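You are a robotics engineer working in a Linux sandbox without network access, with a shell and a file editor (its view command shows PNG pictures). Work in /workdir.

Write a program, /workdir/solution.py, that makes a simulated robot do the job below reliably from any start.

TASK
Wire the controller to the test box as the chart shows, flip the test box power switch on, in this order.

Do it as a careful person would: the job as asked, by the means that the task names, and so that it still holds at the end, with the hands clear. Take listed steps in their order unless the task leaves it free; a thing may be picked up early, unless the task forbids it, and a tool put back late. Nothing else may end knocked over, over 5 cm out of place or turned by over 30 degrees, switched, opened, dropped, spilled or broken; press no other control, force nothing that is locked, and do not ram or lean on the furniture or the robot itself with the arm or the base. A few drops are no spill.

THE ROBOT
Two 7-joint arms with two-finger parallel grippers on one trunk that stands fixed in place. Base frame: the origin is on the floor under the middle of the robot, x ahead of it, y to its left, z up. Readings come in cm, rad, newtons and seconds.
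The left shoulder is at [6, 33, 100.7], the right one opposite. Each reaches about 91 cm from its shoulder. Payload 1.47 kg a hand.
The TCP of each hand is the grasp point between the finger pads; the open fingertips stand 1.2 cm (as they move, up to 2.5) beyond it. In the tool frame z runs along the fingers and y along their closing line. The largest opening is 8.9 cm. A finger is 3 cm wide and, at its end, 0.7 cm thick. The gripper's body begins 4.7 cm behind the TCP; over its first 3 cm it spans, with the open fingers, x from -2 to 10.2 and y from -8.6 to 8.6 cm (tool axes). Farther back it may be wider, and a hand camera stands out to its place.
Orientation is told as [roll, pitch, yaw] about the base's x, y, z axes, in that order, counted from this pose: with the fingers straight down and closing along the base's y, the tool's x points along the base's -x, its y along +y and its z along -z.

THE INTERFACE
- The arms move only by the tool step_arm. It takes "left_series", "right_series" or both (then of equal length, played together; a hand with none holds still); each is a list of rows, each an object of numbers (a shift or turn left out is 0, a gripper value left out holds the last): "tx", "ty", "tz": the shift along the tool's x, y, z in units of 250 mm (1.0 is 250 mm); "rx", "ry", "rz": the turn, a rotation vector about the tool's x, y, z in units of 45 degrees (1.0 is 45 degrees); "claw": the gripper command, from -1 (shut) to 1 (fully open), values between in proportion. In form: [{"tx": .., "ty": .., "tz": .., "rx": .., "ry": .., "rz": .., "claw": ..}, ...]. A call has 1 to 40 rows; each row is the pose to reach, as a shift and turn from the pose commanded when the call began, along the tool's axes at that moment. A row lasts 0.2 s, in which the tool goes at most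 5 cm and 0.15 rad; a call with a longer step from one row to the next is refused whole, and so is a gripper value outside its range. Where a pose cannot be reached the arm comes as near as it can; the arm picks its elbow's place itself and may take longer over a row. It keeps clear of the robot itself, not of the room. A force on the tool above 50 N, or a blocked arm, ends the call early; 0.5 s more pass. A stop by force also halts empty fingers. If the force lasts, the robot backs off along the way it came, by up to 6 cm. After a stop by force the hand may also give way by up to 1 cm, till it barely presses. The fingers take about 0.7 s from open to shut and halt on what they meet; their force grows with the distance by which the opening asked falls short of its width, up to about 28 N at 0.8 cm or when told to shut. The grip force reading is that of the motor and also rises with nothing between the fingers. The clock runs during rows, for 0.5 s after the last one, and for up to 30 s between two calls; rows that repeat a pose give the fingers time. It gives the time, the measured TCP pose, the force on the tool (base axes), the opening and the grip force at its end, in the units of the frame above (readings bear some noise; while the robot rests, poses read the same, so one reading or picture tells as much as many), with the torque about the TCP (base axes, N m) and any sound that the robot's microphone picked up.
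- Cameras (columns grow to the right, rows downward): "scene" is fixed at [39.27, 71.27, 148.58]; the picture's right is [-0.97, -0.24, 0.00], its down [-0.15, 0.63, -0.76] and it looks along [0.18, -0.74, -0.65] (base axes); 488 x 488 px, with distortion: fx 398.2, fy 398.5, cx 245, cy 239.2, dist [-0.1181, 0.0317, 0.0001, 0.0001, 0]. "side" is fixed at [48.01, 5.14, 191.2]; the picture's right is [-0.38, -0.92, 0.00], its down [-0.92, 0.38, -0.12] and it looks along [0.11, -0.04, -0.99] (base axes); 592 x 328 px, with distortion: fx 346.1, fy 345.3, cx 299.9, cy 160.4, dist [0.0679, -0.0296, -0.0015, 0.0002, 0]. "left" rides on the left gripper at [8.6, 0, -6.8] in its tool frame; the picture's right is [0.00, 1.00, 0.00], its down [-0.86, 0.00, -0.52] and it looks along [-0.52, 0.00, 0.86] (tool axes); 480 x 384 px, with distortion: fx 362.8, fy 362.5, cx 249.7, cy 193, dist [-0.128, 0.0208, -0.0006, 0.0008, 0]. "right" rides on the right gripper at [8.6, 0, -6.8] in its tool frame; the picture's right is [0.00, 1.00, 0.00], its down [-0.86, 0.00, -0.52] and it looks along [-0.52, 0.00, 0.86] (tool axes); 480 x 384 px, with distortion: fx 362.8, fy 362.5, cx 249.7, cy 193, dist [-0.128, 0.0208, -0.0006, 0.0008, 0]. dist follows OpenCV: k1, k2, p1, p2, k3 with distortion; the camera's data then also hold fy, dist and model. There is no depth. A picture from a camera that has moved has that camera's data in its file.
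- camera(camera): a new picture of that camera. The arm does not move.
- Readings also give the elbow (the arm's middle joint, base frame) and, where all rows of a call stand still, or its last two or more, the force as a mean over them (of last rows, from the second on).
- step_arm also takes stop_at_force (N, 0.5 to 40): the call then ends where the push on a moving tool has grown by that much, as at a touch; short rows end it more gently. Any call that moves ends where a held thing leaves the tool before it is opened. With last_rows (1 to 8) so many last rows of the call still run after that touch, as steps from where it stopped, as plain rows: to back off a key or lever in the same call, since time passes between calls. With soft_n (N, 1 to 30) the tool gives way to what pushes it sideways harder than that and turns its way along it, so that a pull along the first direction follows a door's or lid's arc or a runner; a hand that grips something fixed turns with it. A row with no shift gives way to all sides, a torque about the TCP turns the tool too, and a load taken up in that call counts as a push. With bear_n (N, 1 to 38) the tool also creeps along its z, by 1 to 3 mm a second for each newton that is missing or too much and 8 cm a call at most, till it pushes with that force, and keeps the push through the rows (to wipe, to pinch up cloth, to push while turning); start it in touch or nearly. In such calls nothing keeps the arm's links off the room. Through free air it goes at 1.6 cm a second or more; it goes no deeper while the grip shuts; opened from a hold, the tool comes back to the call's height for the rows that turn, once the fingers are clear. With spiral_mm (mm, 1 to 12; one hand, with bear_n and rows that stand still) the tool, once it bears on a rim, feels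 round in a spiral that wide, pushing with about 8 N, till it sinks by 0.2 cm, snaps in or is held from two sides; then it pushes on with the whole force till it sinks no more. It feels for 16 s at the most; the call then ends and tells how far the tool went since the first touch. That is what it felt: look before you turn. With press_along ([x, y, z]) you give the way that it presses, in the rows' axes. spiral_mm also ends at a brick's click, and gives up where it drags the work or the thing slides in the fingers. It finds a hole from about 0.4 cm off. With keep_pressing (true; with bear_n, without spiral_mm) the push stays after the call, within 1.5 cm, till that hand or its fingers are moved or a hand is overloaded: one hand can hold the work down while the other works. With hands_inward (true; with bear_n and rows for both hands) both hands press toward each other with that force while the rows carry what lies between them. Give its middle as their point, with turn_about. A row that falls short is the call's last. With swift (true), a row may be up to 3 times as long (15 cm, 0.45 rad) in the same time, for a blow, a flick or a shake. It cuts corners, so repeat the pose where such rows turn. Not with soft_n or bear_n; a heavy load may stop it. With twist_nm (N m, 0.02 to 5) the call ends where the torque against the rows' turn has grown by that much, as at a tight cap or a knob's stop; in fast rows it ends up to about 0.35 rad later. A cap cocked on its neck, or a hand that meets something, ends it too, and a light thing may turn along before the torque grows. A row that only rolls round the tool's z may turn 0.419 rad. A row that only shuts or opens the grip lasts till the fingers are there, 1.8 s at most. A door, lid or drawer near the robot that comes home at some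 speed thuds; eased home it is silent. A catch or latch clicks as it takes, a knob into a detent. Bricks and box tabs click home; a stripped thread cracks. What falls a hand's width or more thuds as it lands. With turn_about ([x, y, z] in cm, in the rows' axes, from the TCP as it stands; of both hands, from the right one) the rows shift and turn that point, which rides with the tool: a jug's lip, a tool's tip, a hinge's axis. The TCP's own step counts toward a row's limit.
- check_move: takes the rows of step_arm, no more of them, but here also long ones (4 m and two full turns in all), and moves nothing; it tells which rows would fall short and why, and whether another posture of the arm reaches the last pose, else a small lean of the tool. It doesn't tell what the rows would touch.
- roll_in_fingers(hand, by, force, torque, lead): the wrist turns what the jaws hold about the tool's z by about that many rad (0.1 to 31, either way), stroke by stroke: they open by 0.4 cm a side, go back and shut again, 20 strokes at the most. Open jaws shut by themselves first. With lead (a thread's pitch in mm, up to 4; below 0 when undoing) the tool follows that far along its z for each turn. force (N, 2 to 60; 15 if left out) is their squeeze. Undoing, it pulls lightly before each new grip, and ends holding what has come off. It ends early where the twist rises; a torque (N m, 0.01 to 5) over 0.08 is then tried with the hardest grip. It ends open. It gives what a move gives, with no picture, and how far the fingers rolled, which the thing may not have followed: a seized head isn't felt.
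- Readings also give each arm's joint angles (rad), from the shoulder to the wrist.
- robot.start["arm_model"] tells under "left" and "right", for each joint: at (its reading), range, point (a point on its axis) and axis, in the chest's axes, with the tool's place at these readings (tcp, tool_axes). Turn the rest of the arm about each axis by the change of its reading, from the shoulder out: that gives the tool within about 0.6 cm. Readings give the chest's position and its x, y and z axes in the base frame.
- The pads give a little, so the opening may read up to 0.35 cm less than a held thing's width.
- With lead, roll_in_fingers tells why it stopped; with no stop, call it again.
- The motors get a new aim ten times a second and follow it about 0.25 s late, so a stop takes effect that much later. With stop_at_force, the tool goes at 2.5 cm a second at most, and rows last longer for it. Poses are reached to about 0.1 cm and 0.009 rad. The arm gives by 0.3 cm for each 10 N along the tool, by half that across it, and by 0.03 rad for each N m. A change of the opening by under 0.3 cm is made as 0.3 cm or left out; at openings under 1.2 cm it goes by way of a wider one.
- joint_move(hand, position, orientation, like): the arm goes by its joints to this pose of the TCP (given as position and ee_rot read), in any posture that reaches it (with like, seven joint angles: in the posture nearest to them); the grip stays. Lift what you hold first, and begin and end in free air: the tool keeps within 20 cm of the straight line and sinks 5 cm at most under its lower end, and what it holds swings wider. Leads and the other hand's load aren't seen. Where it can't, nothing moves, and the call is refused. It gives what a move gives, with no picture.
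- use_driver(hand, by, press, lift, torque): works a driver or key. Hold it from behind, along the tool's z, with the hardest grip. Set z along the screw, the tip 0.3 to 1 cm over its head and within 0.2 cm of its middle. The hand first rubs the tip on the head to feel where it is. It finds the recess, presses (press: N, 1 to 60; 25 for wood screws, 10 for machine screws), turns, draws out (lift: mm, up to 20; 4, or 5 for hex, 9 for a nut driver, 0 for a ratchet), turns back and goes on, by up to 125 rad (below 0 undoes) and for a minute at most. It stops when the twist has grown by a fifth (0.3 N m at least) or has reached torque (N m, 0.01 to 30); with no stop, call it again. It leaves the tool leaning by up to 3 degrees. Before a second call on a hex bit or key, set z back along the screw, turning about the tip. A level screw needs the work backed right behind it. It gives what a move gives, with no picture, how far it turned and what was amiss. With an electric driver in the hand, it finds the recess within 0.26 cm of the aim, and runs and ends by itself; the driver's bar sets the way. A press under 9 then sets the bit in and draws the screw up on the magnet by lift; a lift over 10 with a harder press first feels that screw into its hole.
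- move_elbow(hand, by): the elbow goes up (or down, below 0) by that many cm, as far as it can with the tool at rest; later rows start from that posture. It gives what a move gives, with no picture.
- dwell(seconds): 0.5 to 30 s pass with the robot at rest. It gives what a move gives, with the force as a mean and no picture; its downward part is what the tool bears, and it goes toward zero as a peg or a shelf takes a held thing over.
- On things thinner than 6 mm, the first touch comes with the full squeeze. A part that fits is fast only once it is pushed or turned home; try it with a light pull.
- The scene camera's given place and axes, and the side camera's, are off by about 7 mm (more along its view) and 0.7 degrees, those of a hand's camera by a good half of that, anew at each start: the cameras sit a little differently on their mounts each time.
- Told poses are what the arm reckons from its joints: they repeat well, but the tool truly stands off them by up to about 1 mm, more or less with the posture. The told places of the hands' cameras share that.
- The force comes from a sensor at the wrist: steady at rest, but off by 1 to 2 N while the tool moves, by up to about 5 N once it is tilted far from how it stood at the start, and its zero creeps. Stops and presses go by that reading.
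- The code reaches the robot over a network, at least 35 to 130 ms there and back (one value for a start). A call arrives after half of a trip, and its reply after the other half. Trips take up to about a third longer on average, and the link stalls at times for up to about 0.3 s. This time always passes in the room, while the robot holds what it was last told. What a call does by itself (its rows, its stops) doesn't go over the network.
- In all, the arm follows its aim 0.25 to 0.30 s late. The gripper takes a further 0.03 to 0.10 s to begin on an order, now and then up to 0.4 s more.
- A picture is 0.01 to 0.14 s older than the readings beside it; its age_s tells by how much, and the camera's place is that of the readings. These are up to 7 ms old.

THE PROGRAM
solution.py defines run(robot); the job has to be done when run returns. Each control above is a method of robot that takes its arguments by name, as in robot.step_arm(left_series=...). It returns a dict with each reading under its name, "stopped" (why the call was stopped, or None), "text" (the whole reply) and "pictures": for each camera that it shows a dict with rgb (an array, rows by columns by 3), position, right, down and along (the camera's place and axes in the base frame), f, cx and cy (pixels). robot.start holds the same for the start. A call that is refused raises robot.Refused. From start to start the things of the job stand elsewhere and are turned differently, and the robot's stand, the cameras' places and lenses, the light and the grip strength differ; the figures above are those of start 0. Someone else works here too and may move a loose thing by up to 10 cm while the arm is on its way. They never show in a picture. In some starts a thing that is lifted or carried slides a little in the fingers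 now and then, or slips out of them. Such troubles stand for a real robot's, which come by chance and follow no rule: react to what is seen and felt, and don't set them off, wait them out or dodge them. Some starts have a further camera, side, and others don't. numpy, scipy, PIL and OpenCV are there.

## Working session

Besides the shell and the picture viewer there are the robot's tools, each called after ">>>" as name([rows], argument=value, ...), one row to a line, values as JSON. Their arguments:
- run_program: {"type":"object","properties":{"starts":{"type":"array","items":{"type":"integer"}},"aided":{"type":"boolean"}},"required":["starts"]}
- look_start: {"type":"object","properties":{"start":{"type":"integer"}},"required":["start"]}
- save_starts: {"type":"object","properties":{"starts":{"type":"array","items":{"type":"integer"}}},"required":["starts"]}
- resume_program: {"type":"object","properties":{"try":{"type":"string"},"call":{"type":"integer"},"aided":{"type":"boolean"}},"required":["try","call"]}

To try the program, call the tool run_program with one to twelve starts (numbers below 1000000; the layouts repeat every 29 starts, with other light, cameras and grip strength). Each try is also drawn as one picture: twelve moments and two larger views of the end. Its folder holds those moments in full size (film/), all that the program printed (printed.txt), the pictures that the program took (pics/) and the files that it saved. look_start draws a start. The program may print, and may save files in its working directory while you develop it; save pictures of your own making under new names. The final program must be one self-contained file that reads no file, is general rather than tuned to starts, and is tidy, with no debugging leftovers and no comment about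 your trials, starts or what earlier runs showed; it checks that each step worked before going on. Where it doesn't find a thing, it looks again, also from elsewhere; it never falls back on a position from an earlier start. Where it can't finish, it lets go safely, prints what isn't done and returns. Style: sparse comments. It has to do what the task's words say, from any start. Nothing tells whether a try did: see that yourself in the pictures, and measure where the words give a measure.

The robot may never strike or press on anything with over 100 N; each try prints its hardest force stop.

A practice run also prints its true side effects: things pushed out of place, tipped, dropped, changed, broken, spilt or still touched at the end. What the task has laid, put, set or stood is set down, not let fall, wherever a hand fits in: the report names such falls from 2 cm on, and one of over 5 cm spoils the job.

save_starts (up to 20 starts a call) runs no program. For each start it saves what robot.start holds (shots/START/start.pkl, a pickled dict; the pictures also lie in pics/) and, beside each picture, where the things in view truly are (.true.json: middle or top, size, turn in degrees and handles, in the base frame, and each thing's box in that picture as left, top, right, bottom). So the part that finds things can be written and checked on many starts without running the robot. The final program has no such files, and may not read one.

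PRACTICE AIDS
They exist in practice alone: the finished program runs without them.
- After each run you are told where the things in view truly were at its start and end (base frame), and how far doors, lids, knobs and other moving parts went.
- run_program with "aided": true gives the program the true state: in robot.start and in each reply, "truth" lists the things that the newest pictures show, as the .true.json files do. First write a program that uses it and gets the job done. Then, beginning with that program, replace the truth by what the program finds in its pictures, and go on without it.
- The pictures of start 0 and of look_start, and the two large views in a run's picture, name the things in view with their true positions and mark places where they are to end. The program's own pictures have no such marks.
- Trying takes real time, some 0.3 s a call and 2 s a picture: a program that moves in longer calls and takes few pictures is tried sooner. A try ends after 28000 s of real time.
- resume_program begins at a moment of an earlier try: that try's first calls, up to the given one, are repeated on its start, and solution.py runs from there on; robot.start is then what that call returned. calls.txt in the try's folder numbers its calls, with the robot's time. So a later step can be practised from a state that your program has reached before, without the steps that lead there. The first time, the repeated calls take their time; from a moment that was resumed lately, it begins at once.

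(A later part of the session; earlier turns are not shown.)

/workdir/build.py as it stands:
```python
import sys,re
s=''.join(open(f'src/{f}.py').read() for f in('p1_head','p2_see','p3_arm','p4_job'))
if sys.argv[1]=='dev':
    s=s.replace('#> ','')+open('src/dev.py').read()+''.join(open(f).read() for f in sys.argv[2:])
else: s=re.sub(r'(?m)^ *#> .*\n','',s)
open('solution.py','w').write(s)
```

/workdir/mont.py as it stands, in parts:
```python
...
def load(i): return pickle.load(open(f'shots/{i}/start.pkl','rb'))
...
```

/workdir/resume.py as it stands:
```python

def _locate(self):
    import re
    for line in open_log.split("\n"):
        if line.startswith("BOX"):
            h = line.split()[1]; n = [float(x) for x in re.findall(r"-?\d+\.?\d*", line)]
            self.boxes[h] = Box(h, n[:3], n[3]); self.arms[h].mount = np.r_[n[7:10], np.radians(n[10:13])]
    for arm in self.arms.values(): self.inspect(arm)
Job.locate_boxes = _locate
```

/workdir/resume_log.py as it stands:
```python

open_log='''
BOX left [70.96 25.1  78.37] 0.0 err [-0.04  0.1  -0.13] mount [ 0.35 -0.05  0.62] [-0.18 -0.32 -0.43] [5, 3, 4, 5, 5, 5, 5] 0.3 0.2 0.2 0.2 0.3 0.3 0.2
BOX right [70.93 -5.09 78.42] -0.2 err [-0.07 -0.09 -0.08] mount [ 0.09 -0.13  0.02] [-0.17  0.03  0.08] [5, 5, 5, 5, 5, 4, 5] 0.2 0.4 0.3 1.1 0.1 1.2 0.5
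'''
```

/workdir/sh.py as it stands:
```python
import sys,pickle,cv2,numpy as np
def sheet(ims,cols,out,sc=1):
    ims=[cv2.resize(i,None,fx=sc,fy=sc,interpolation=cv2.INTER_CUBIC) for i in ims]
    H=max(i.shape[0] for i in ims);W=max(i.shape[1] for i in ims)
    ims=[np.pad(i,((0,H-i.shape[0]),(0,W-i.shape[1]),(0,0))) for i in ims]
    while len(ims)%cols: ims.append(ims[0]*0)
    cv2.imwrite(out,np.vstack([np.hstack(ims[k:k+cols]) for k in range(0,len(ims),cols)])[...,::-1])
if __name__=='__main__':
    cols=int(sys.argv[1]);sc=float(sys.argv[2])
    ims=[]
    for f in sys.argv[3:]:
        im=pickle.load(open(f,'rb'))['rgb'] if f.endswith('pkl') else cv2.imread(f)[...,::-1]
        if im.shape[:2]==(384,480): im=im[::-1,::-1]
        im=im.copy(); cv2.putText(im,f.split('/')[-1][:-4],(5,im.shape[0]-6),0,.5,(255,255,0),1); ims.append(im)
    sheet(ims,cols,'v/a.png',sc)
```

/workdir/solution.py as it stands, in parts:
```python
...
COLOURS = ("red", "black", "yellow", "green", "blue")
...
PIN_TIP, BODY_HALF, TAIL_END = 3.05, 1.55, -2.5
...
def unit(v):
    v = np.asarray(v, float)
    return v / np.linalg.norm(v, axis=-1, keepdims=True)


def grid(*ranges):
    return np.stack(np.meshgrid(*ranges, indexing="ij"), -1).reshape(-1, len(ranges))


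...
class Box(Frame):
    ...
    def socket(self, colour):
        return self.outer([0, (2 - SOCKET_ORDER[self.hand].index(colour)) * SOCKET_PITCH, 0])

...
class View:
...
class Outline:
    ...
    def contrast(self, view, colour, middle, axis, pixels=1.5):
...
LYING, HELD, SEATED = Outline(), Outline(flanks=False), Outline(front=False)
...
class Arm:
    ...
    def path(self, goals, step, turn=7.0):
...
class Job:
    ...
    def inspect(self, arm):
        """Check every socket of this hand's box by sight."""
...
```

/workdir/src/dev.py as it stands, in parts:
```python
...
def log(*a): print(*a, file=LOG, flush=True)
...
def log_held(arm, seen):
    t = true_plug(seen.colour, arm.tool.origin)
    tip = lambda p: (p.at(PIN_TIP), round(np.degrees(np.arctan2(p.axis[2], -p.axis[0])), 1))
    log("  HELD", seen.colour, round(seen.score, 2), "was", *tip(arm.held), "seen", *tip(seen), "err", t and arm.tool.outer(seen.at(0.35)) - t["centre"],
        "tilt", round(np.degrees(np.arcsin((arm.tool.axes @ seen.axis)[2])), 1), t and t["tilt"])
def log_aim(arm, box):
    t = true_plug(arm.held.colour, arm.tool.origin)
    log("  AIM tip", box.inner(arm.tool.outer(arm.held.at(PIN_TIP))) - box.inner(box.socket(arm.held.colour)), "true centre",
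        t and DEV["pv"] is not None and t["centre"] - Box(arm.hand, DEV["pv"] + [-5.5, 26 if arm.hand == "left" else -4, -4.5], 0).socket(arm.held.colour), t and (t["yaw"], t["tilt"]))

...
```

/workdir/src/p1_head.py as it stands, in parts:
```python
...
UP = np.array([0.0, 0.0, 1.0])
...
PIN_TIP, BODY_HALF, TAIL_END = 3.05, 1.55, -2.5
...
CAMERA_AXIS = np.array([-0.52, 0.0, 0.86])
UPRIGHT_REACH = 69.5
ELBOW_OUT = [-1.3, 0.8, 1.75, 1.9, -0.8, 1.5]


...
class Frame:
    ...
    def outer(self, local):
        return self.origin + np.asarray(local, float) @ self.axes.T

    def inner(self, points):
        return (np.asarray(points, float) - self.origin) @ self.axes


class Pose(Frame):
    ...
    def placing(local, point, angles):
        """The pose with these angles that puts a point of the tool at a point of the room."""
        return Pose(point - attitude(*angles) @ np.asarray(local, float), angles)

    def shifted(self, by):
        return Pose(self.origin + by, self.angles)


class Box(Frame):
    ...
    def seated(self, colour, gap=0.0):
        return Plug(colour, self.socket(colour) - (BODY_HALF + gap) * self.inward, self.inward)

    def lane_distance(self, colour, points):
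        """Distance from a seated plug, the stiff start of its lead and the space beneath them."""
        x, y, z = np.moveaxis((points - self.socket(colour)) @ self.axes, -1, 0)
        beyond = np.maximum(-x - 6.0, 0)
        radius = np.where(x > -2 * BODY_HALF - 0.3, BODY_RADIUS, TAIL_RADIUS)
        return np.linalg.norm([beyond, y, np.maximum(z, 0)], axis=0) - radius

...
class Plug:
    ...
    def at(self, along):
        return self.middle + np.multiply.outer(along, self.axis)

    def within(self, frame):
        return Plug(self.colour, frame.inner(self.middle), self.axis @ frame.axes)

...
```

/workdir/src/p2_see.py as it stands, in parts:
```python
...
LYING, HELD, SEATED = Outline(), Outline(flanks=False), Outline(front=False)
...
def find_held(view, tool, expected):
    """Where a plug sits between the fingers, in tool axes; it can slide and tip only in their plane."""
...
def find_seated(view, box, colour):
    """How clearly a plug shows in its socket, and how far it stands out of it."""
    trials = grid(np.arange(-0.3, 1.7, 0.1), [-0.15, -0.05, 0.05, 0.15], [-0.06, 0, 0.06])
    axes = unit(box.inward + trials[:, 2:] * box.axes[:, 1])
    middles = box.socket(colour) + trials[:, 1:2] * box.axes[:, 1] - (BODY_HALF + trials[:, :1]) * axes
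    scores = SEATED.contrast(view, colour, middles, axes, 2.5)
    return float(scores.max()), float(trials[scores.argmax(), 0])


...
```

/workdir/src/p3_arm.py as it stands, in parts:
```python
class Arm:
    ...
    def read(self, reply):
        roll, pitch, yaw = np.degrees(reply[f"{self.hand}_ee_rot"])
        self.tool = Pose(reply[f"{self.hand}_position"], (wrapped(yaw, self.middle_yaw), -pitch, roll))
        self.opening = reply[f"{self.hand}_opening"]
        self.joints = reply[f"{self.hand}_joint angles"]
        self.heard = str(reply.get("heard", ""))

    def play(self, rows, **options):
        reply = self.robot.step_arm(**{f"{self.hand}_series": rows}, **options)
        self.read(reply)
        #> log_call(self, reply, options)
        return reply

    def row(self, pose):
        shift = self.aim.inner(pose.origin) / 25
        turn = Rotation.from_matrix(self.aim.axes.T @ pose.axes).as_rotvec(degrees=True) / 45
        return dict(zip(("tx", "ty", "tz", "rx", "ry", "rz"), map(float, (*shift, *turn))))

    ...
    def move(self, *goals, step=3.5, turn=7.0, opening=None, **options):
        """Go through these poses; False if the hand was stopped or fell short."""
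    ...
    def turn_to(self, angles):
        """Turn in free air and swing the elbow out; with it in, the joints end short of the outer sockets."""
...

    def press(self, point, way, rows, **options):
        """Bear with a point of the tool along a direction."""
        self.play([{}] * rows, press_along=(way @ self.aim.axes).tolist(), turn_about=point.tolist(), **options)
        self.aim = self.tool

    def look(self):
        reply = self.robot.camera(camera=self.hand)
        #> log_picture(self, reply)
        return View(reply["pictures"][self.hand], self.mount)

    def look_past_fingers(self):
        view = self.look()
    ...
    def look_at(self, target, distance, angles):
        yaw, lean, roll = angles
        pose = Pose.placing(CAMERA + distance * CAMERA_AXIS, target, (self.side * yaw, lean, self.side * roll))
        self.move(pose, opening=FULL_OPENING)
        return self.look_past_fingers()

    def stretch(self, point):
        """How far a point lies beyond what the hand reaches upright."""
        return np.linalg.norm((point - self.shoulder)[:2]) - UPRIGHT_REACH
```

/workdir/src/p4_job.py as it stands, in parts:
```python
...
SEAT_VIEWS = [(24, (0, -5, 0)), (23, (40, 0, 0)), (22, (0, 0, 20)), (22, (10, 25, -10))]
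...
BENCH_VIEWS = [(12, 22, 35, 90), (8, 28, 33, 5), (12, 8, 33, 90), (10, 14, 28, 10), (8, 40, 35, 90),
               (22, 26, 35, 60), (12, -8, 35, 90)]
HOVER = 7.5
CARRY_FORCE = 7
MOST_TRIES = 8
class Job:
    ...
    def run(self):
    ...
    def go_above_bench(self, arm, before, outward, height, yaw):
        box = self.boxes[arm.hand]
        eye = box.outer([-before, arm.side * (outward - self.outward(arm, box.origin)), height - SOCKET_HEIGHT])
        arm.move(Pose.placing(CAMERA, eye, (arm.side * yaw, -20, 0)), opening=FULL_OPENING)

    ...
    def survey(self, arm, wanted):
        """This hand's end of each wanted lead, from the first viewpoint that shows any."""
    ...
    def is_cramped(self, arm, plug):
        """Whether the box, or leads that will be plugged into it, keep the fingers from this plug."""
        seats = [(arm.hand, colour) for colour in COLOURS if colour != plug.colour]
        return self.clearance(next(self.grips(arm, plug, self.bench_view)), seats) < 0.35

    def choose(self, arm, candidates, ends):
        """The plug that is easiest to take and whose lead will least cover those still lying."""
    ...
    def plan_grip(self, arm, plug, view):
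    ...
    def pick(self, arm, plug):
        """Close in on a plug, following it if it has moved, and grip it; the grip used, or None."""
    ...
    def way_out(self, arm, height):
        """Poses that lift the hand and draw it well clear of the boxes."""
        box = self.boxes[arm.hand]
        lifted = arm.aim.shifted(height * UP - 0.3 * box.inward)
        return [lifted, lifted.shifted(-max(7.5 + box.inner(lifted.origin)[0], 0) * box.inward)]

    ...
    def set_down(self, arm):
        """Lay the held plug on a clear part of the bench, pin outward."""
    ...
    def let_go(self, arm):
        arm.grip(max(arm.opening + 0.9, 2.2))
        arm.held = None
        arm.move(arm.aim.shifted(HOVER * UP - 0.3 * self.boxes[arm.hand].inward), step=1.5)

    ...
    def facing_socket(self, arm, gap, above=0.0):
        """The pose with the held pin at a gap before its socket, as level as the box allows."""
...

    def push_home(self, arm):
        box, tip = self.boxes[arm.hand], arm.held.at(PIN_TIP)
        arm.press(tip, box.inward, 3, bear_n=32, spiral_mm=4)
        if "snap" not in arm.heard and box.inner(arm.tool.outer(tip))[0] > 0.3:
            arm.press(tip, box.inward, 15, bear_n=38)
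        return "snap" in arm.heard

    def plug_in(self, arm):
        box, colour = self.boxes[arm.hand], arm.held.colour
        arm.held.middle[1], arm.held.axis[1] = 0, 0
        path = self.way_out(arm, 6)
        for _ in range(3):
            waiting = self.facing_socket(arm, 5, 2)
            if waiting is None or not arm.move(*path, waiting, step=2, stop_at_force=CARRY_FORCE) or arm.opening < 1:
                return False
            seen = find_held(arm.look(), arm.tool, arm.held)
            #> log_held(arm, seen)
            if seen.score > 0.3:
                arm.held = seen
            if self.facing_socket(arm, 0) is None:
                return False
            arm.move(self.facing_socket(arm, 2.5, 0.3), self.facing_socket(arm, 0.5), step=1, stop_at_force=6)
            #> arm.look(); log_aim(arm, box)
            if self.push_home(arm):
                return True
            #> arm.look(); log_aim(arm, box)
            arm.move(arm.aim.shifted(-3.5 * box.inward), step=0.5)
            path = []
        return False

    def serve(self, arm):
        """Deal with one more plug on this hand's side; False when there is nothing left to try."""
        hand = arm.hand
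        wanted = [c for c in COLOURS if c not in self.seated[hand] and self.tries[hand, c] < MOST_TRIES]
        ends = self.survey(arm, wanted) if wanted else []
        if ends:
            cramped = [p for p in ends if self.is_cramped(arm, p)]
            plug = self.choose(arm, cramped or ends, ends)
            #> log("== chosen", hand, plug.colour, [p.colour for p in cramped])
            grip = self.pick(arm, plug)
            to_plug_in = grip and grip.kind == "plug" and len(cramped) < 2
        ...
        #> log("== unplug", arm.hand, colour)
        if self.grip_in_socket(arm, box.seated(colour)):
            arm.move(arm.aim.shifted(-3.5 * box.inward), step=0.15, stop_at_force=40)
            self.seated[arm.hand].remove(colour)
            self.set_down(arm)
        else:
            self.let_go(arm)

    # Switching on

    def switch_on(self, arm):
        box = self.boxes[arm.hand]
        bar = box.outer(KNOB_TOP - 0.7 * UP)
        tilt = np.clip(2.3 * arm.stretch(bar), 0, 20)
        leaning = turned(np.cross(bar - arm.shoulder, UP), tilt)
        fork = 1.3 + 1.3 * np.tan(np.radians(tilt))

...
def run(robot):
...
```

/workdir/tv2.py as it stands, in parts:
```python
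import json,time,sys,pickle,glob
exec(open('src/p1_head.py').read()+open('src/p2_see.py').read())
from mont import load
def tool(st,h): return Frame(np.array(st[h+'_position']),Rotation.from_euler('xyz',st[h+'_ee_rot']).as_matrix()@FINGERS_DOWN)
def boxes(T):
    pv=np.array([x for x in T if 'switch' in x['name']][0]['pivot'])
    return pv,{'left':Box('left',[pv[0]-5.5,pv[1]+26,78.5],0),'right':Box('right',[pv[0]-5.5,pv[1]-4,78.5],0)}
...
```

View /workdir/v/a.png

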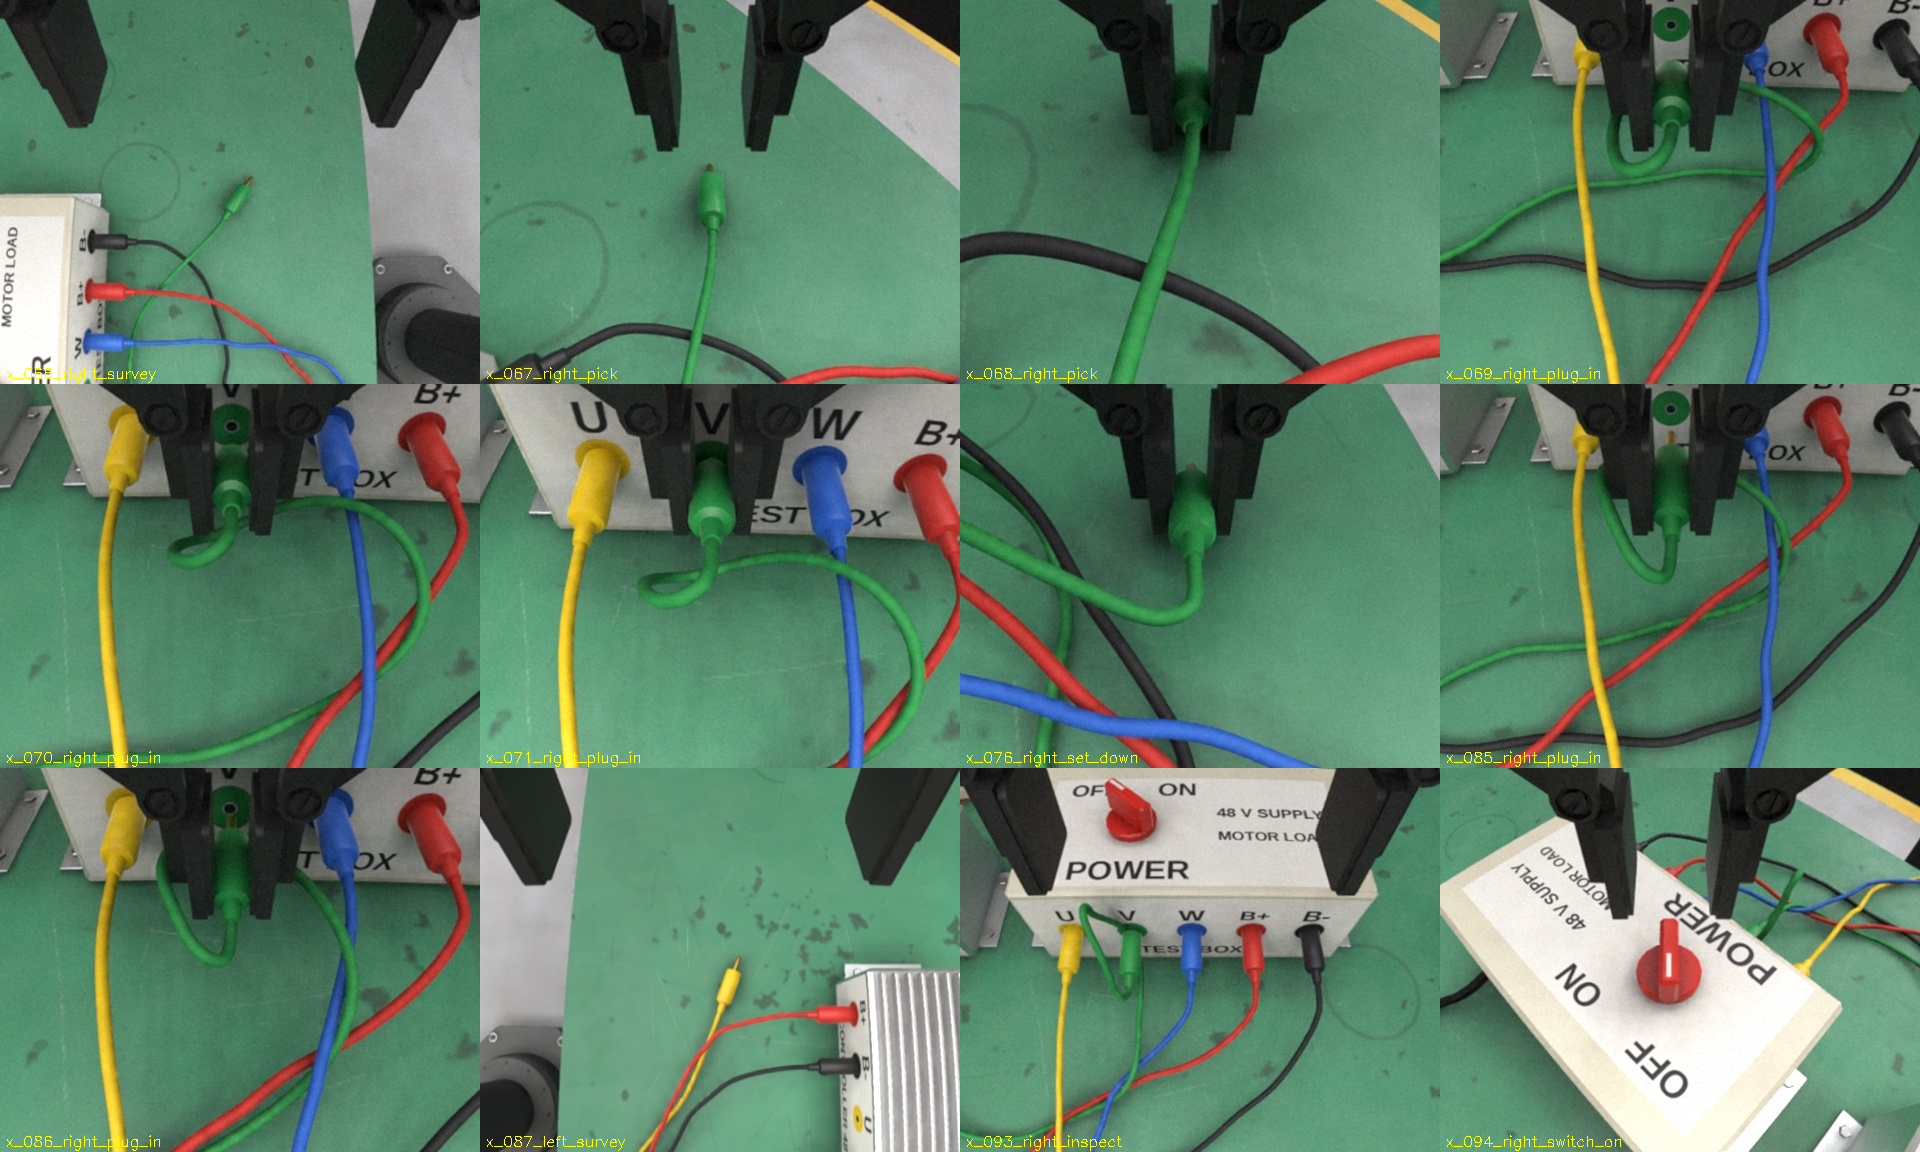

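```bash
cd /workdir && python3 - <<'E'
import glob,re,numpy as np
H=[];S=[];two=[]
for d in sorted(glob.glob('runs/01[467]_start*')):
    L=open(d+'/log.txt').read().split('\n')
    for i,l in enumerate(L):
        if l.startswith('  HELD'):
            nxt=' '.join(L[i+1:i+7])
            H.append((float(l.split()[2]),d[5:],l.split()[1],l.split()[-2:], 'snap' in nxt))
        if l.startswith('seats'):
            a=np.array([float(x) for x in re.findall(r'-?\d+\.?\d*',l)]).reshape(5,2);S.append((d[5:],l.split()[1],a))
        if 'heard: snap' in l and 'stopped in row' not in l: two.append((d[5:],i,re.sub(r' q \[[^]]*\]','',l)[:120]))
H.sort()
for h in H[:14]: print(h)
print(len(H))
g=np.array([a[:,1] for _,_,a in S]); r=g-np.median(g,1,keepdims=True)
print(np.unique(g.round(1),return_counts=True)); print(np.unique(r.round(1),return_counts=True))
print(np.sort(np.array([a[:,0] for _,_,a in S]).ravel())[:15])
print(g.mean(0))
for t in two: print(t)
E
sed -n '162,182p' runs/017_start44/log.txt | sed 's/ q \[[^]]*\]//' | cut -c1-200; grep -n "lblu\|== result left blue plug False" -B22 runs/017_start46/log.txt | sed 's/ q \[[^]]*\]//' | cut -c1-200
```

```text
(0.1, '017_start44', 'green', ['-9.9', '72'], False)
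(0.16, '017_start44', 'green', ['-10.6', '74'], False)
(0.32, '017_start44', 'green', ['-7.6', '77'], False)
(0.54, '014_start38', 'yellow', ['0.2', '90'], True)
(0.62, '014_start54', 'yellow', ['-1.6', '90'], True)
(0.64, '014_start54', 'green', ['0.0', '90'], True)
(0.64, '017_start56', 'yellow', ['0.1', '90'], True)
(0.68, '017_start50', 'green', ['2.9', '93'], True)
(0.7, '014_start31', 'green', ['0.4', '90'], True)
(0.7, '014_start31', 'yellow', ['0.0', '90'], True)
(0.7, '014_start45', 'yellow', ['1.1', '90'], True)
(0.7, '016_start31', 'green', ['0.2', '90'], True)
(0.7, '017_start53', 'green', ['-0.8', '90'], True)
(0.7, '017_start53', 'yellow', ['0.0', '90'], True)
277
(array([-0.3, -0.2, -0.1,  0. ,  0.1,  0.2,  0.3]), array([ 2, 30, 21, 97, 99,  7,  4]))
(array([-0.3, -0.2, -0.1,  0. ,  0.1,  0.2,  0.3]), array([ 10,  35,  26, 143,  44,   1,   1]))
[0.71 0.75 0.77 0.77 0.77 0.78 0.78 0.79 0.81 0.83 0.83 0.84 0.84 0.85
 0.85]
[ 0.01153846 -0.16153846  0.09038462  0.06923077  0.06346154]
('014_start39', 249, '      r 335.5 [64.35 -6.6  80.44] [ 0.1 -3.  -0.7] [-37.7, -12.1, 12.1] 1.32 heard: snap')
('014_start42', 276, '      l 386.3 [58.88 28.38 80.65] [0.4 1.8 0.7] [-14.3, 1.9, 5.0] 1.28 left hand out of reach, approached as far as the ')
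('017_start44', 443, '      r 640.7 [ 64.23 -10.71  80.39] [ 0.5 -1.7 -1.4] [-38.6, -11.4, 9.6] 1.32 heard: snap')
('017_start50', 263, '      r 368.4 [ 59.44 -10.    80.72] [ 0.8  0.1 -0.2] [-38.1, -4.3, 0.0] 1.29 heard: snap')
('017_start53', 263, '      r 375.3 [ 59.35 -11.55  80.35] [ 0.4 -0.1 -0.8] [-41.3, -11.3, 6.0] 1.3 heard: snap')
== chosen left yellow []
      l 208.1 [54.11 27.86 99.55] [89.3  1.9  0. ] [-0.1, 0.3, 0.0] 8.88
      l 210.4 [46.8  32.54 84.35] [89.3  1.9  0.1] [-0.1, 0.4, 0.0] 2.28
   pic 34 pick
  PLUG hover plug left yellow [46.81 33.24] 90 0.93 err [ 0.1   0.29 -0.07] (-2.0, 90)
grip plug [46.81 32.6  76.85] [90.14  2.    0.  ] 2.3 1.21
      l 211.8 [46.79 32.6  81.83] [90.3  2.   0.1] [-0.2, 0.4, 0.2] 2.28
      l 214.2 [46.79 32.59 77.81] [90.3  2.   0. ] [-0.1, 0.3, 0.1] 2.28
      l 216.1 [46.82 32.62 76.82] [90.3  2.   0. ] [-0.2, 0.5, 0.3] 2.28
      l 221.7 [46.81 32.62 76.83] [90.3  2.   0. ] [-0.2, 0.7, 0.3] 1.4
   pic 35 pick
      l 224.0 [46.73 32.62 79.67] [90.4  2.   0. ] [-15.6, 3.5, 0.3] 1.36 stopped in row 3 (left hand): the force on the tool changed by as much as was asked; the commanded pose now li
   SHORT [-10.65  17.48  -3.01] [90.4  0.   0. ] stopped in row 3 (left hand): the force on the tool changed by as much as was asked; the commanded p
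set down [51.05 32.51 76.83] [90.01  2.01  0.  ]
      l 224.8 [46.69 32.62 79.65] [90.3  2.   0.1] [-0.2, 0.5, 0.0] 1.44 stopped in row 1 (left hand): the force on the tool changed by as much as was asked; the commanded pose now li
   SHORT [-4.36  0.11 -0.02] [0.29 0.   0.11] stopped in row 1 (left hand): the force on the tool changed by as much as was asked; the commanded p
      l 227.7 [46.7  32.6  76.91] [90.3  2.   0. ] [-0.2, 0.3, 0.2] 1.44
   pic 36 set_down
      l 228.9 [46.69 32.61 76.92] [90.3  2.   0. ] [-0.1, 0.2, 0.0] 2.35
      l 230.9 [46.35 32.6  84.41] [90.3  2.   0. ] [-0.2, 0.3, 0.1] 2.35
== result left yellow plug False
99-  PLUG survey left black [56.17 23.06] 79 1.04 err [ 0.04 -0.1  -0.08] (169.0, 90)
100-  PLUG survey left yellow [54.01 16.41] 90 0.97 err [ 0.01 -0.04 -0.18] (180.0, 90)
101-  PLUG survey left green [57.68 23.09] 87 1.08 err [-0.   -0.16 -0.08] (177.0, 90)
102-  PLUG survey left blue [48.68 35.33] 94 1.08 err [ 0.05 -0.22 -0.08] (-176.0, 90)
103-check [55.49 23.2  77.13] [-11.32  16.     0.  ] every row is in reach
104-check [58.2  23.06 77.27] [-3.05  4.    0.  ] every row is in reach
105-== chosen left blue []
106-      l 134.3 [54.04 22.63 99.52] [94.4  2.  -0.2] [-0.2, 0.9, -0.3] 8.88
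107-   JOINT_MOVE left [-0.02  0.06  0.02] [ 0.09  0.06 -0.12] [-1.075, 0.661, 1.646, 1.84, -0.698, 1.429, -0.766]
108-      l 137.8 [48.73 34.63 84.1 ] [94.4  2.   0.1] [0.6, 0.3, 0.1] 2.28
109-   pic 24 pick
110-  PLUG hover plug left blue [48.68 35.44] 94 1.05 err [ 0.06 -0.11 -0.08] (-176.0, 90)
111-grip plug [48.72 34.8  76.67] [93.98  2.    0.  ] 2.3 0.05
112-      l 139.0 [48.76 34.74 81.7 ] [93.9  2.   0. ] [0.3, 0.3, 0.1] 2.28
113-      l 141.4 [48.7  34.74 77.68] [93.9  2.   0. ] [-0.2, 0.7, -0.2] 2.28
114-      l 143.4 [48.71 34.78 76.64] [93.9  2.   0. ] [-0.5, 0.2, -0.3] 2.28
115-      l 144.5 [48.7  34.78 76.64] [93.9  2.   0. ] [-0.2, 0.3, 0.0] 1.29
116-   pic 25 pick
117-      l 147.5 [48.43 34.85 82.66] [93.9  2.   0. ] [0.2, 0.4, -0.6] 0.0 stopped in row 5 (left hand): the held thing left the tool; the commanded pose is now the measured one
118-   SHORT [-8.9  33.45  0.17] [93.84  0.    0.  ] stopped in row 5 (left hand): the held thing left the tool; the commanded pose is now the measured o
119-      l 148.8 [48.43 34.84 82.65] [93.9  2.   0. ] [0.2, 0.7, -0.7] 2.21
120-      l 150.8 [48.09 34.83 90.18] [93.9  2.   0. ] [0.5, 0.6, -0.7] 2.21
121:== result left blue plug False
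```

```bash
cd /workdir && for a in "014_start39 249" "017_start50 263" "017_start53 263"; do set -- $a; sed -n "$(($2-6)),$(($2+3))p" runs/$1/log.txt | sed 's/ q \[[^]]*\]//' | cut -c1-150; echo; done; python3 - <<'E'
import re,subprocess,glob
fs=[]
for d,n in (("014_start39",249),("017_start50",263),("017_start53",263)):
    L=open(f'runs/{d}/log.txt').read().split('\n')[:n]
    k=[int(l.split()[1]) for l in L if l.startswith('   pic')][-1]
    fs+=glob.glob(f'runs/{d}/x_{k-1:03d}*')+glob.glob(f'runs/{d}/x_{k:03d}*')+glob.glob(f'runs/{d}/x_*right_inspect*')[:1]
subprocess.run(['python3','sh.py','3','1']+fs)
E
```

```text
      r 325.1 [57.27 -6.62 82.55] [ 0.   1.9 -0.4] [0.0, -0.9, 0.1] 1.32
   pic 51 plug_in
  HELD yellow 0.77 was [-3.62  0.    2.21] 1.9 seen [-3.39 -0.02  2.06] -1.2 err [-0.07 -0.05  0.06] tilt 3.1 90
      r 328.2 [62.17 -6.59 80.63] [ 0.1 -1.2 -0.1] [-0.2, -0.5, 0.3] 1.27
   pic 52 plug_in
  AIM tip [-0.5   0.   -0.02] true centre [-3.1  0.  -0.1] (-93.0, 87)
      r 331.9 [63.81 -6.64 80.72] [ 0.6 -1.9 -0.1] [1.3, 0.5, -1.2] 1.27 stopped in row 3 (right hand): it sank and bears again, or is held from two s
      r 335.5 [64.35 -6.6  80.44] [ 0.1 -3.  -0.7] [-37.7, -12.1, 12.1] 1.32 heard: snap
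      r 337.4 [64.35 -6.6  80.45] [ 0.1 -2.9 -0.7] [-0.4, -0.4, 0.3] 2.21
      r 339.4 [65.45 -6.65 88.2 ] [ 0.2 -2.3 -0.1] [-0.3, -0.2, -0.1] 2.21

      r 344.1 [ 52.38 -10.01  82.59] [ 0.   2.  -0.3] [-0.1, -0.3, -0.4] 1.33
   pic 51 plug_in
  HELD blue 0.91 was [-3.59  0.    2.25] 2.0 seen [-3.56 -0.04  2.27] 2.4 err [ 0.12 -0.05  0.06] tilt -0.4 90
      r 347.1 [56.91 -9.97 80.63] [0.  2.5 0. ] [-0.2, 0.0, -0.4] 1.29
   pic 52 plug_in
  AIM tip [-0.45 -0.05 -0.02] true centre [-3.2  0.   0. ] (-90.0, 91)
      r 364.8 [ 58.46 -10.05  80.73] [1.  1.2 0.3] [-7.5, 5.2, -8.9] 1.29
      r 368.4 [ 59.44 -10.    80.72] [ 0.8  0.1 -0.2] [-38.1, -4.3, 0.0] 1.29 heard: snap
      r 370.2 [59.44 -9.99 80.75] [ 0.7  0.2 -0.2] [-1.2, 0.2, 0.0] 2.21
      r 372.2 [ 60.71 -10.52  88.7 ] [0.1 2.4 0. ] [-0.5, 0.0, -0.2] 2.21

      r 364.4 [ 52.3  -11.61  82.55] [0.  1.9 0.1] [-0.3, -0.1, -0.2] 1.33
   pic 52 plug_in
  HELD yellow 0.97 was [-3.6   0.    2.29] 2.0 seen [-3.59  0.01  2.33] 2.5 err [-0.03  0.02 -0.14] tilt -0.6 90
      r 367.5 [ 56.78 -11.61  80.54] [0.1 2.5 0.1] [-0.4, 0.0, 0.4] 1.3
   pic 53 plug_in
  AIM tip [-0.47 -0.01 -0.04] true centre [-3.2  0.  -0.1] (-92.0, 88)
      r 371.6 [ 58.52 -11.58  80.71] [ 0.5  0.8 -0.3] [-0.8, -0.1, -0.1] 1.3 stopped in row 3 (right hand): it sank and bears again, or is held from t
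      r 375.3 [ 59.35 -11.55  80.35] [ 0.4 -0.1 -0.8] [-41.3, -11.3, 6.0] 1.3 heard: snap
      r 377.1 [ 59.36 -11.56  80.35] [ 0.3 -0.  -0.8] [-0.5, 0.4, 0.3] 2.16
      r 379.2 [ 60.55 -11.68  88.19] [ 0.4  0.8 -0.5] [-0.1, 0.2, 0.3] 2.16
```

View /workdir/v/a.png

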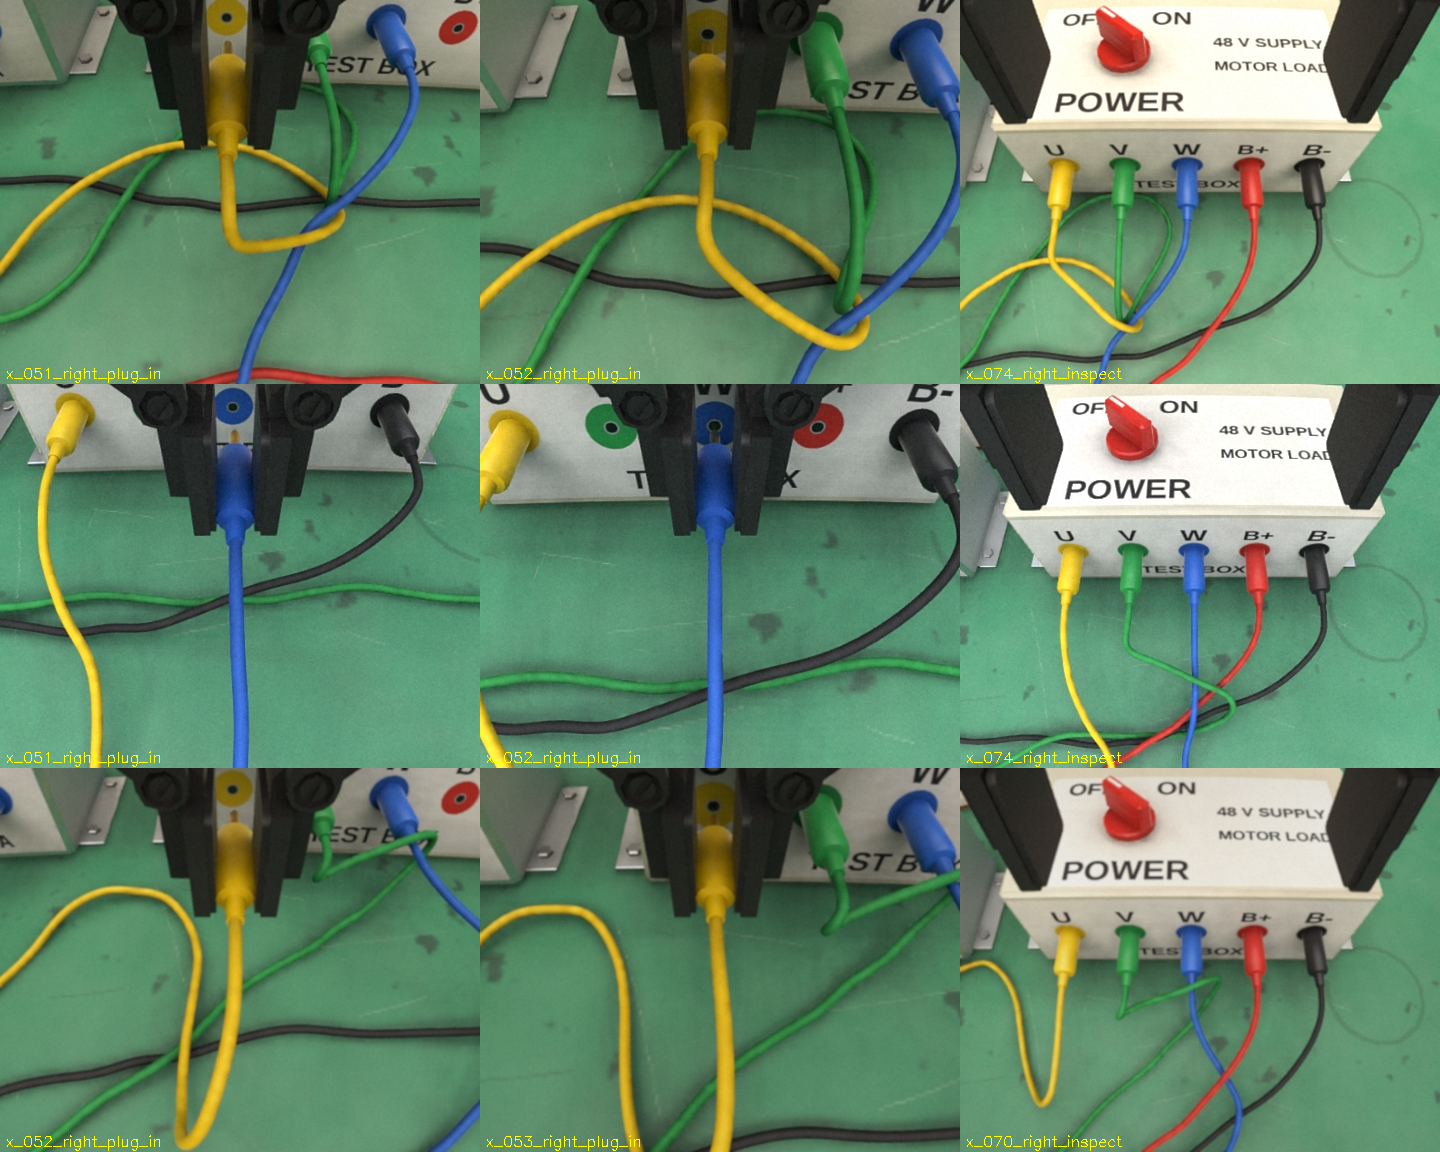

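```bash
cd /workdir && cat > ts.py <<'E'
import glob,re,pickle,numpy as np,os
os.makedirs('tmp',exist_ok=True); os.chdir('tmp')
import sys; sys.path.insert(0,'..')
from solution import *
os.chdir('..')
def fs(view, box, colour, px):
    trials = grid(np.arange(-0.4, 1.7, 0.05), [-0.15, -0.05, 0.05, 0.15], [-0.06, 0, 0.06])
    axes = unit(box.inward + trials[:, 2:] * box.axes[:, 1])
    middles = box.socket(colour) + trials[:, 1:2] * box.axes[:, 1] - (BODY_HALF + trials[:, :1]) * axes
    scores = SEATED.contrast(view, colour, middles, axes, px)
    return float(scores.max()), float(trials[scores > scores.max()-0.02, 0].mean())
out={2.5:[],1.5:[]};names=[]
for d in sorted(glob.glob('runs/01[467]_start*')):
    B={}
    for line in open(d+'/log.txt'):
        if line.startswith("BOX"):
            h = line.split()[1]; n = [float(x) for x in re.findall(r"-?\d+\.?\d*", line)]; B[h]=Box(h,n[:3],n[3])
    for f in sorted(glob.glob(d+'/x_*inspect.pkl')):
        p=pickle.load(open(f,'rb'));h=f.split('_')[-2];v=View(p,p['mount'])
        names.append(d[5:]+h)
        for px in out: out[px].append([fs(v,B[h],c,px) for c in COLOURS])
for px in out:
    a=np.array(out[px]);g=a[...,1];r=g-np.median(g,1,keepdims=True)
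    print(px,'mean',r.mean(0),'sd',r.std(0),'minscore',np.sort(a[...,0].ravel())[:5])
    for k in np.argsort(-r.max(1))[:5]: print('  ',names[k],g[k],r[k],a[k,:,0])
E
python3 ts.py
```

```text
2.5 mean [-0.03 -0.2   0.04  0.03  0.01] sd [0.02 0.04 0.03 0.05 0.03] minscore [0.7  0.76 0.77 0.78 0.78]
   017_start44right [-0.01 -0.19  0.02  0.32  0.06] [-0.03 -0.2   0.    0.31  0.04] [0.95 0.98 0.94 0.7  0.92]
   014_start34right [-0.05 -0.23  0.02 -0.    0.15] [-0.05 -0.22  0.02  0.    0.15] [0.95 0.99 0.94 0.96 0.92]
   016_start37left [-0.   -0.1   0.15  0.07  0.05] [-0.05 -0.15  0.1   0.02  0.  ] [0.97 0.78 0.85 0.93 0.96]
   014_start37left [ 0.01 -0.1   0.17  0.1   0.07] [-0.06 -0.17  0.1   0.02  0.  ] [0.97 0.77 0.85 0.95 0.95]
   017_start57right [-0.   -0.2   0.05  0.05  0.15] [-0.05 -0.25  0.    0.    0.1 ] [0.97 0.99 0.92 0.95 0.95]
1.5 mean [-0.03 -0.21  0.03  0.03  0.01] sd [0.02 0.04 0.02 0.05 0.03] minscore [0.54 0.54 0.55 0.56 0.57]
   017_start44right [-0.03 -0.23 -0.01  0.34 -0.  ] [-0.01 -0.21  0.    0.35  0.01] [0.75 0.89 0.73 0.58 0.69]
   014_start34right [-0.05 -0.26 -0.   -0.03  0.11] [-0.02 -0.23  0.02  0.    0.13] [0.78 0.87 0.73 0.84 0.67]
   017_start52left [-0.08 -0.15  0.02  0.07 -0.05] [-0.02 -0.1   0.07  0.12  0.  ] [0.85 0.8  0.62 0.66 0.86]
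   017_start57right [-0.03 -0.23 -0.    0.02  0.12] [-0.02 -0.22  0.    0.02  0.12] [0.81 0.9  0.69 0.82 0.73]
   017_start51left [-0.08 -0.23  0.03 -0.   -0.05] [-0.02 -0.17  0.08  0.05  0.  ] [0.83 0.69 0.55 0.7  0.78]
```

```bash
cd /workdir && python3 - <<'E'
p='src/p2_see.py'; s=open(p).read()
s=s.replace('''    trials = grid(np.arange(-0.3, 1.7, 0.1), [-0.15, -0.05, 0.05, 0.15], [-0.06, 0, 0.06])''','''    trials = grid(np.arange(-0.4, 1.7, 0.05), [-0.15, -0.05, 0.05, 0.15], [-0.06, 0, 0.06])''')
s=s.replace('''    return float(scores.max()), float(trials[scores.argmax(), 0])
''','''    sheen = 0.2 if colour == "black" else 0  # the lit end of a black plug passes for grey
    return float(scores.max()), float(trials[scores > scores.max() - 0.02, 0].mean() + sheen)
''')
open(p,'w').write(s)

p='src/p1_head.py'; s=open(p).read()
s=s.replace("UPRIGHT_REACH = 69.5\n","UPRIGHT_REACH = 69.5\nGIVE_PER_NEWTON = 0.03\n")
open(p,'w').write(s)

p='src/p3_arm.py'; s=open(p).read()
a=s.index("    def press("); b=s.index("    def look(self)")
s=s[:a]+'''    def press(self, point, way, rows, **options):
        """Bear with a point of the tool along a direction, then ease off; whether something snapped."""
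        reply = self.play([{}] * rows, press_along=(way @ self.aim.axes).tolist(), turn_about=point.tolist(), **options)
        self.aim = self.tool
        if not reply["stopped"]:
            push = max(-way @ reply[f"{self.hand}_contact_force"], 0)
            self.play([self.row(self.aim.shifted(-GIVE_PER_NEWTON * push * way))] * 3)
            self.aim = self.tool
        return "snap" in str(reply.get("heard", ""))

'''+s[b:]
s=s.replace('''        self.heard = str(reply.get("heard", ""))
''','')
open(p,'w').write(s)

p='src/p4_job.py'; s=open(p).read()
a=s.index("    def push_home("); b=s.index("    # Switching on")
s=s[:a]+'''    def push_home(self, arm):
        box, tip = self.boxes[arm.hand], arm.held.at(PIN_TIP)
        if arm.press(tip, box.inward, 3, bear_n=32, spiral_mm=4):
            return True
        return box.inner(arm.tool.outer(tip))[0] > 0.3 and arm.press(tip, box.inward, 15, bear_n=38)

    def insert(self, arm):
        box, colour = self.boxes[arm.hand], arm.held.colour
        arm.held.middle[1], arm.held.axis[1] = 0, 0
        # Coming from well back draws the slack of the lead behind the plug.
        path = self.way_out(arm, 6) + [self.facing_socket(arm, 12, 3)]
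        for _ in range(3):
            waiting = self.facing_socket(arm, 5, 2)
            if waiting is None or not arm.move(*path, waiting, step=2, stop_at_force=CARRY_FORCE) or arm.opening < 1:
                return False
            seen = find_held(arm.look(), arm.tool, arm.held)
            #> log_held(arm, seen)
            if seen.score > 0.42:
                arm.held = seen
            elif self.tries[arm.hand, colour] < 2:
                return False
            if self.facing_socket(arm, 0) is None:
                return False
            arm.move(self.facing_socket(arm, 2.5, 0.3), self.facing_socket(arm, 0.5), step=1, stop_at_force=6)
            #> arm.look(); log_aim(arm, box)
            if self.push_home(arm):
                return True
            #> arm.look(); log_aim(arm, box)
            arm.move(arm.aim.shifted(-3.5 * box.inward), step=0.5)
            path = []
        return False

    def plug_in(self, arm):
        if self.insert(arm):
            self.seated[arm.hand].add(arm.held.colour)
            self.let_go(arm)
        else:
            self.set_down(arm)

    def serve(self, arm):
        """Deal with one more plug on this hand's side; False when there is nothing left to try."""
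        hand = arm.hand
        wanted = [c for c in COLOURS if c not in self.seated[hand] and self.tries[hand, c] < MOST_TRIES]
        ends = self.survey(arm, wanted) if wanted else []
        if ends:
            cramped = [p for p in ends if self.is_cramped(arm, p)]
            plug = self.choose(arm, cramped or ends, ends)
            #> log("== chosen", hand, plug.colour, [p.colour for p in cramped])
            grip = self.pick(arm, plug)
            to_plug_in = grip and grip.kind == "plug" and len(cramped) < 2
            if to_plug_in:
                self.plug_in(arm)
            elif grip:
                self.set_down(arm)
            elif cramped and (self.tries[hand, plug.colour] >= 2 or not self.plan_grip(arm, plug, self.bench_view)):
                self.make_room(arm, plug)
            self.tries[hand, plug.colour] += 0.3 if grip and not to_plug_in else 1
            #> log("== result", hand, plug.colour, grip and (grip.kind if to_plug_in else "shift-" + grip.kind), plug.colour in self.seated[hand])
        self.go_above_bench(arm, *BENCH_VIEWS[0])
        return bool(ends)

    def inspect(self, arm):
        """Check every socket of this hand's box by sight, and plug in anew what stands out of it."""
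        box = self.boxes[arm.hand]
        best = dict.fromkeys(COLOURS, (0.0, 0.0))
        slack = {colour: 0.22 if self.tries[arm.hand, colour, "anew"] < 2 else 0.4 for colour in COLOURS}
        for distance, angles in SEAT_VIEWS:
            view = arm.look_at(box.origin - 2 * box.inward, distance, angles)
            best = {colour: max(best[colour], find_seated(view, box, colour)) for colour in COLOURS}
            #> log("seats", arm.hand, *[np.round(best[c], 2) for c in COLOURS])
            if all(score > 0.5 and gap < slack[colour] for colour, (score, gap) in best.items()):
                break
        gaps = {colour: gap for colour, (score, gap) in best.items() if score > 0.35}
        loose = [colour for colour, gap in gaps.items() if gap >= slack[colour]]
        self.seated[arm.hand] = set(gaps) - set(loose)
        for colour in loose:
            self.tries[arm.hand, colour, "anew"] += 1
            if self.unplug(arm, box.seated(colour, gaps[colour])):
                self.plug_in(arm)
        self.go_above_bench(arm, *BENCH_VIEWS[0])
        return len(gaps) == len(COLOURS) and not loose

    def unplug(self, arm, plug):
        """Draw a plug out of its socket and keep hold of it."""
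        #> log("== unplug", arm.hand, plug.colour)
        lean = 6 if arm.stretch(plug.middle - plug.axis) > 0 else 2
        pose = Pose.placing([0, 0, 2.3], plug.at(-0.7), (self.boxes[arm.hand].yaw, lean, 0))
        self.go_above_bench(arm, *BENCH_VIEWS[0])
        arm.turn_to(pose.angles)
        arm.move(pose.shifted(HOVER * UP - 3 * plug.axis), pose.shifted(4 * UP), opening=2.3)
        if arm.move(pose, step=0.5, stop_at_force=4):
            arm.grip(0)
            if 1.1 < arm.opening < 1.5:
                arm.held = plug.within(arm.tool)
                arm.move(arm.aim.shifted(-3.5 * plug.axis), step=0.15, stop_at_force=40)
                self.seated[arm.hand].discard(plug.colour)
                return True
        self.let_go(arm)
        return False

    def make_room(self, arm, plug):
        """Take out the lead that most hems in a lying plug."""
        box = self.boxes[arm.hand]
        gaps = {colour: box.lane_distance(colour, plug.middle) for colour in self.seated[arm.hand]}
        if gaps and min(gaps.values()) < 5 and self.unplug(arm, box.seated(min(gaps, key=gaps.get))):
            self.set_down(arm)

'''+s[b:]
open(p,'w').write(s)
E
grep -n "facing_socket" src/p4_job.py; awk '$2>600 && $2<606 || $2>684 && $2<706' runs/017_start44/calls.txt; grep -n "unplug" -A8 runs/013_start25/log.txt runs/014_start42/log.txt | cut -c1-210
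```

```text
288:    def facing_socket(self, arm, gap, above=0.0):
310:        path = self.way_out(arm, 6) + [self.facing_socket(arm, 12, 3)]
312:            waiting = self.facing_socket(arm, 5, 2)
321:            if self.facing_socket(arm, 0) is None:
323:            arm.move(self.facing_socket(arm, 2.5, 0.3), self.facing_socket(arm, 0.5), step=1, stop_at_force=6)
288 603.0 s step_arm
289 604.0 s step_arm
290 604.2 s camera
326 685.3 s step_arm
327 686.4 s step_arm
328 687.4 s step_arm
329 688.5 s step_arm
330 692.6 s step_arm
331 692.7 s camera
332 696.8 s step_arm
333 700.9 s step_arm
334 701.0 s camera
335 705.1 s step_arm
runs/013_start25/log.txt:44:== unplug right red
runs/013_start25/log.txt-45-      r 460.2 [68.55 -9.3  84.38] [-0.4  1.8  0.2] [0.1, 0.4, 1.3] 2.23
runs/013_start25/log.txt-46-      r 462.7 [68.61 -9.3  80.43] [-0.4  1.8  0.2] [-0.1, 0.4, 1.3] 2.23
runs/013_start25/log.txt-47-      r 463.7 [68.6  -9.28 80.44] [-0.4  1.8  0.3] [-0.2, 0.5, 1.4] 1.3
runs/013_start25/log.txt-48-      r 469.3 [65.08 -9.19 80.44] [-0.4  1.8  0.2] [-0.1, 0.5, 1.4] 1.3 heard: pop
runs/013_start25/log.txt-49-set down [ 60.91 -13.29  76.59] [-90.39   1.89   0.09]
runs/013_start25/log.txt-50-      r 473.5 [ 60.94 -13.33  80.46] [-90.2   1.9   0.4] [-0.4, 0.3, 1.2] 1.33
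runs/013_start25/log.txt-51-      r 477.0 [ 60.9  -13.29  76.64] [-90.1   1.9   0.4] [0.0, 0.2, 1.4] 1.3
runs/013_start25/log.txt-52-   pic 11 set_down
--
runs/014_start42/log.txt:314:== unplug right blue
runs/014_start42/log.txt-315-      r 431.8 [58.61 -9.98 84.45] [0.1 2.1 0. ] [0.1, 0.0, -0.3] 2.28
runs/014_start42/log.txt-316-      r 434.2 [58.67 -9.97 80.49] [0.  2.1 0. ] [-0.2, -0.2, -0.1] 2.28
runs/014_start42/log.txt-317-      r 435.2 [ 58.66 -10.01  80.5 ] [0.  2.1 0. ] [-0.5, -0.9, 0.2] 1.28
runs/014_start42/log.txt-318-      r 440.9 [ 55.22 -10.03  80.45] [0.  2.1 0. ] [-0.2, -0.2, -0.4] 1.28 heard: pop
runs/014_start42/log.txt-319-set down [ 48.98 -18.24  76.65] [-90.     2.03   0.  ]
runs/014_start42/log.txt-320-      r 446.2 [ 49.02 -18.31  80.43] [-90.    1.9   0.2] [0.1, -0.3, -0.4] 1.28
runs/014_start42/log.txt-321-      r 449.6 [ 48.99 -18.29  76.8 ] [-89.9   1.9   0.2] [-0.1, -0.2, -0.3] 1.28
runs/014_start42/log.txt-322-   pic 64 set_down
```

```bash
cd /workdir && sed -i 's/pose = Pose.placing(\[0, 0, 2.3\], plug.at(-0.7)/pose = Pose.placing([0, 0, 2.1], plug.at(-0.7)/' src/p4_job.py && (echo; echo "open_log='''"; grep ^BOX runs/017_start44/log.txt; echo "'''") > resume_log.py && python3 build.py dev resume.py resume_log.py && (cd tmp; PYTHONPATH=.. python3 -c "import solution")
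```

```text
Traceback (most recent call last):
  File "<string>", line 1, in <module>
    import solution
  File "/workdir/solution.py", line 12, in <module>
    import cv2
ModuleNotFoundError: No module named 'cv2'
```

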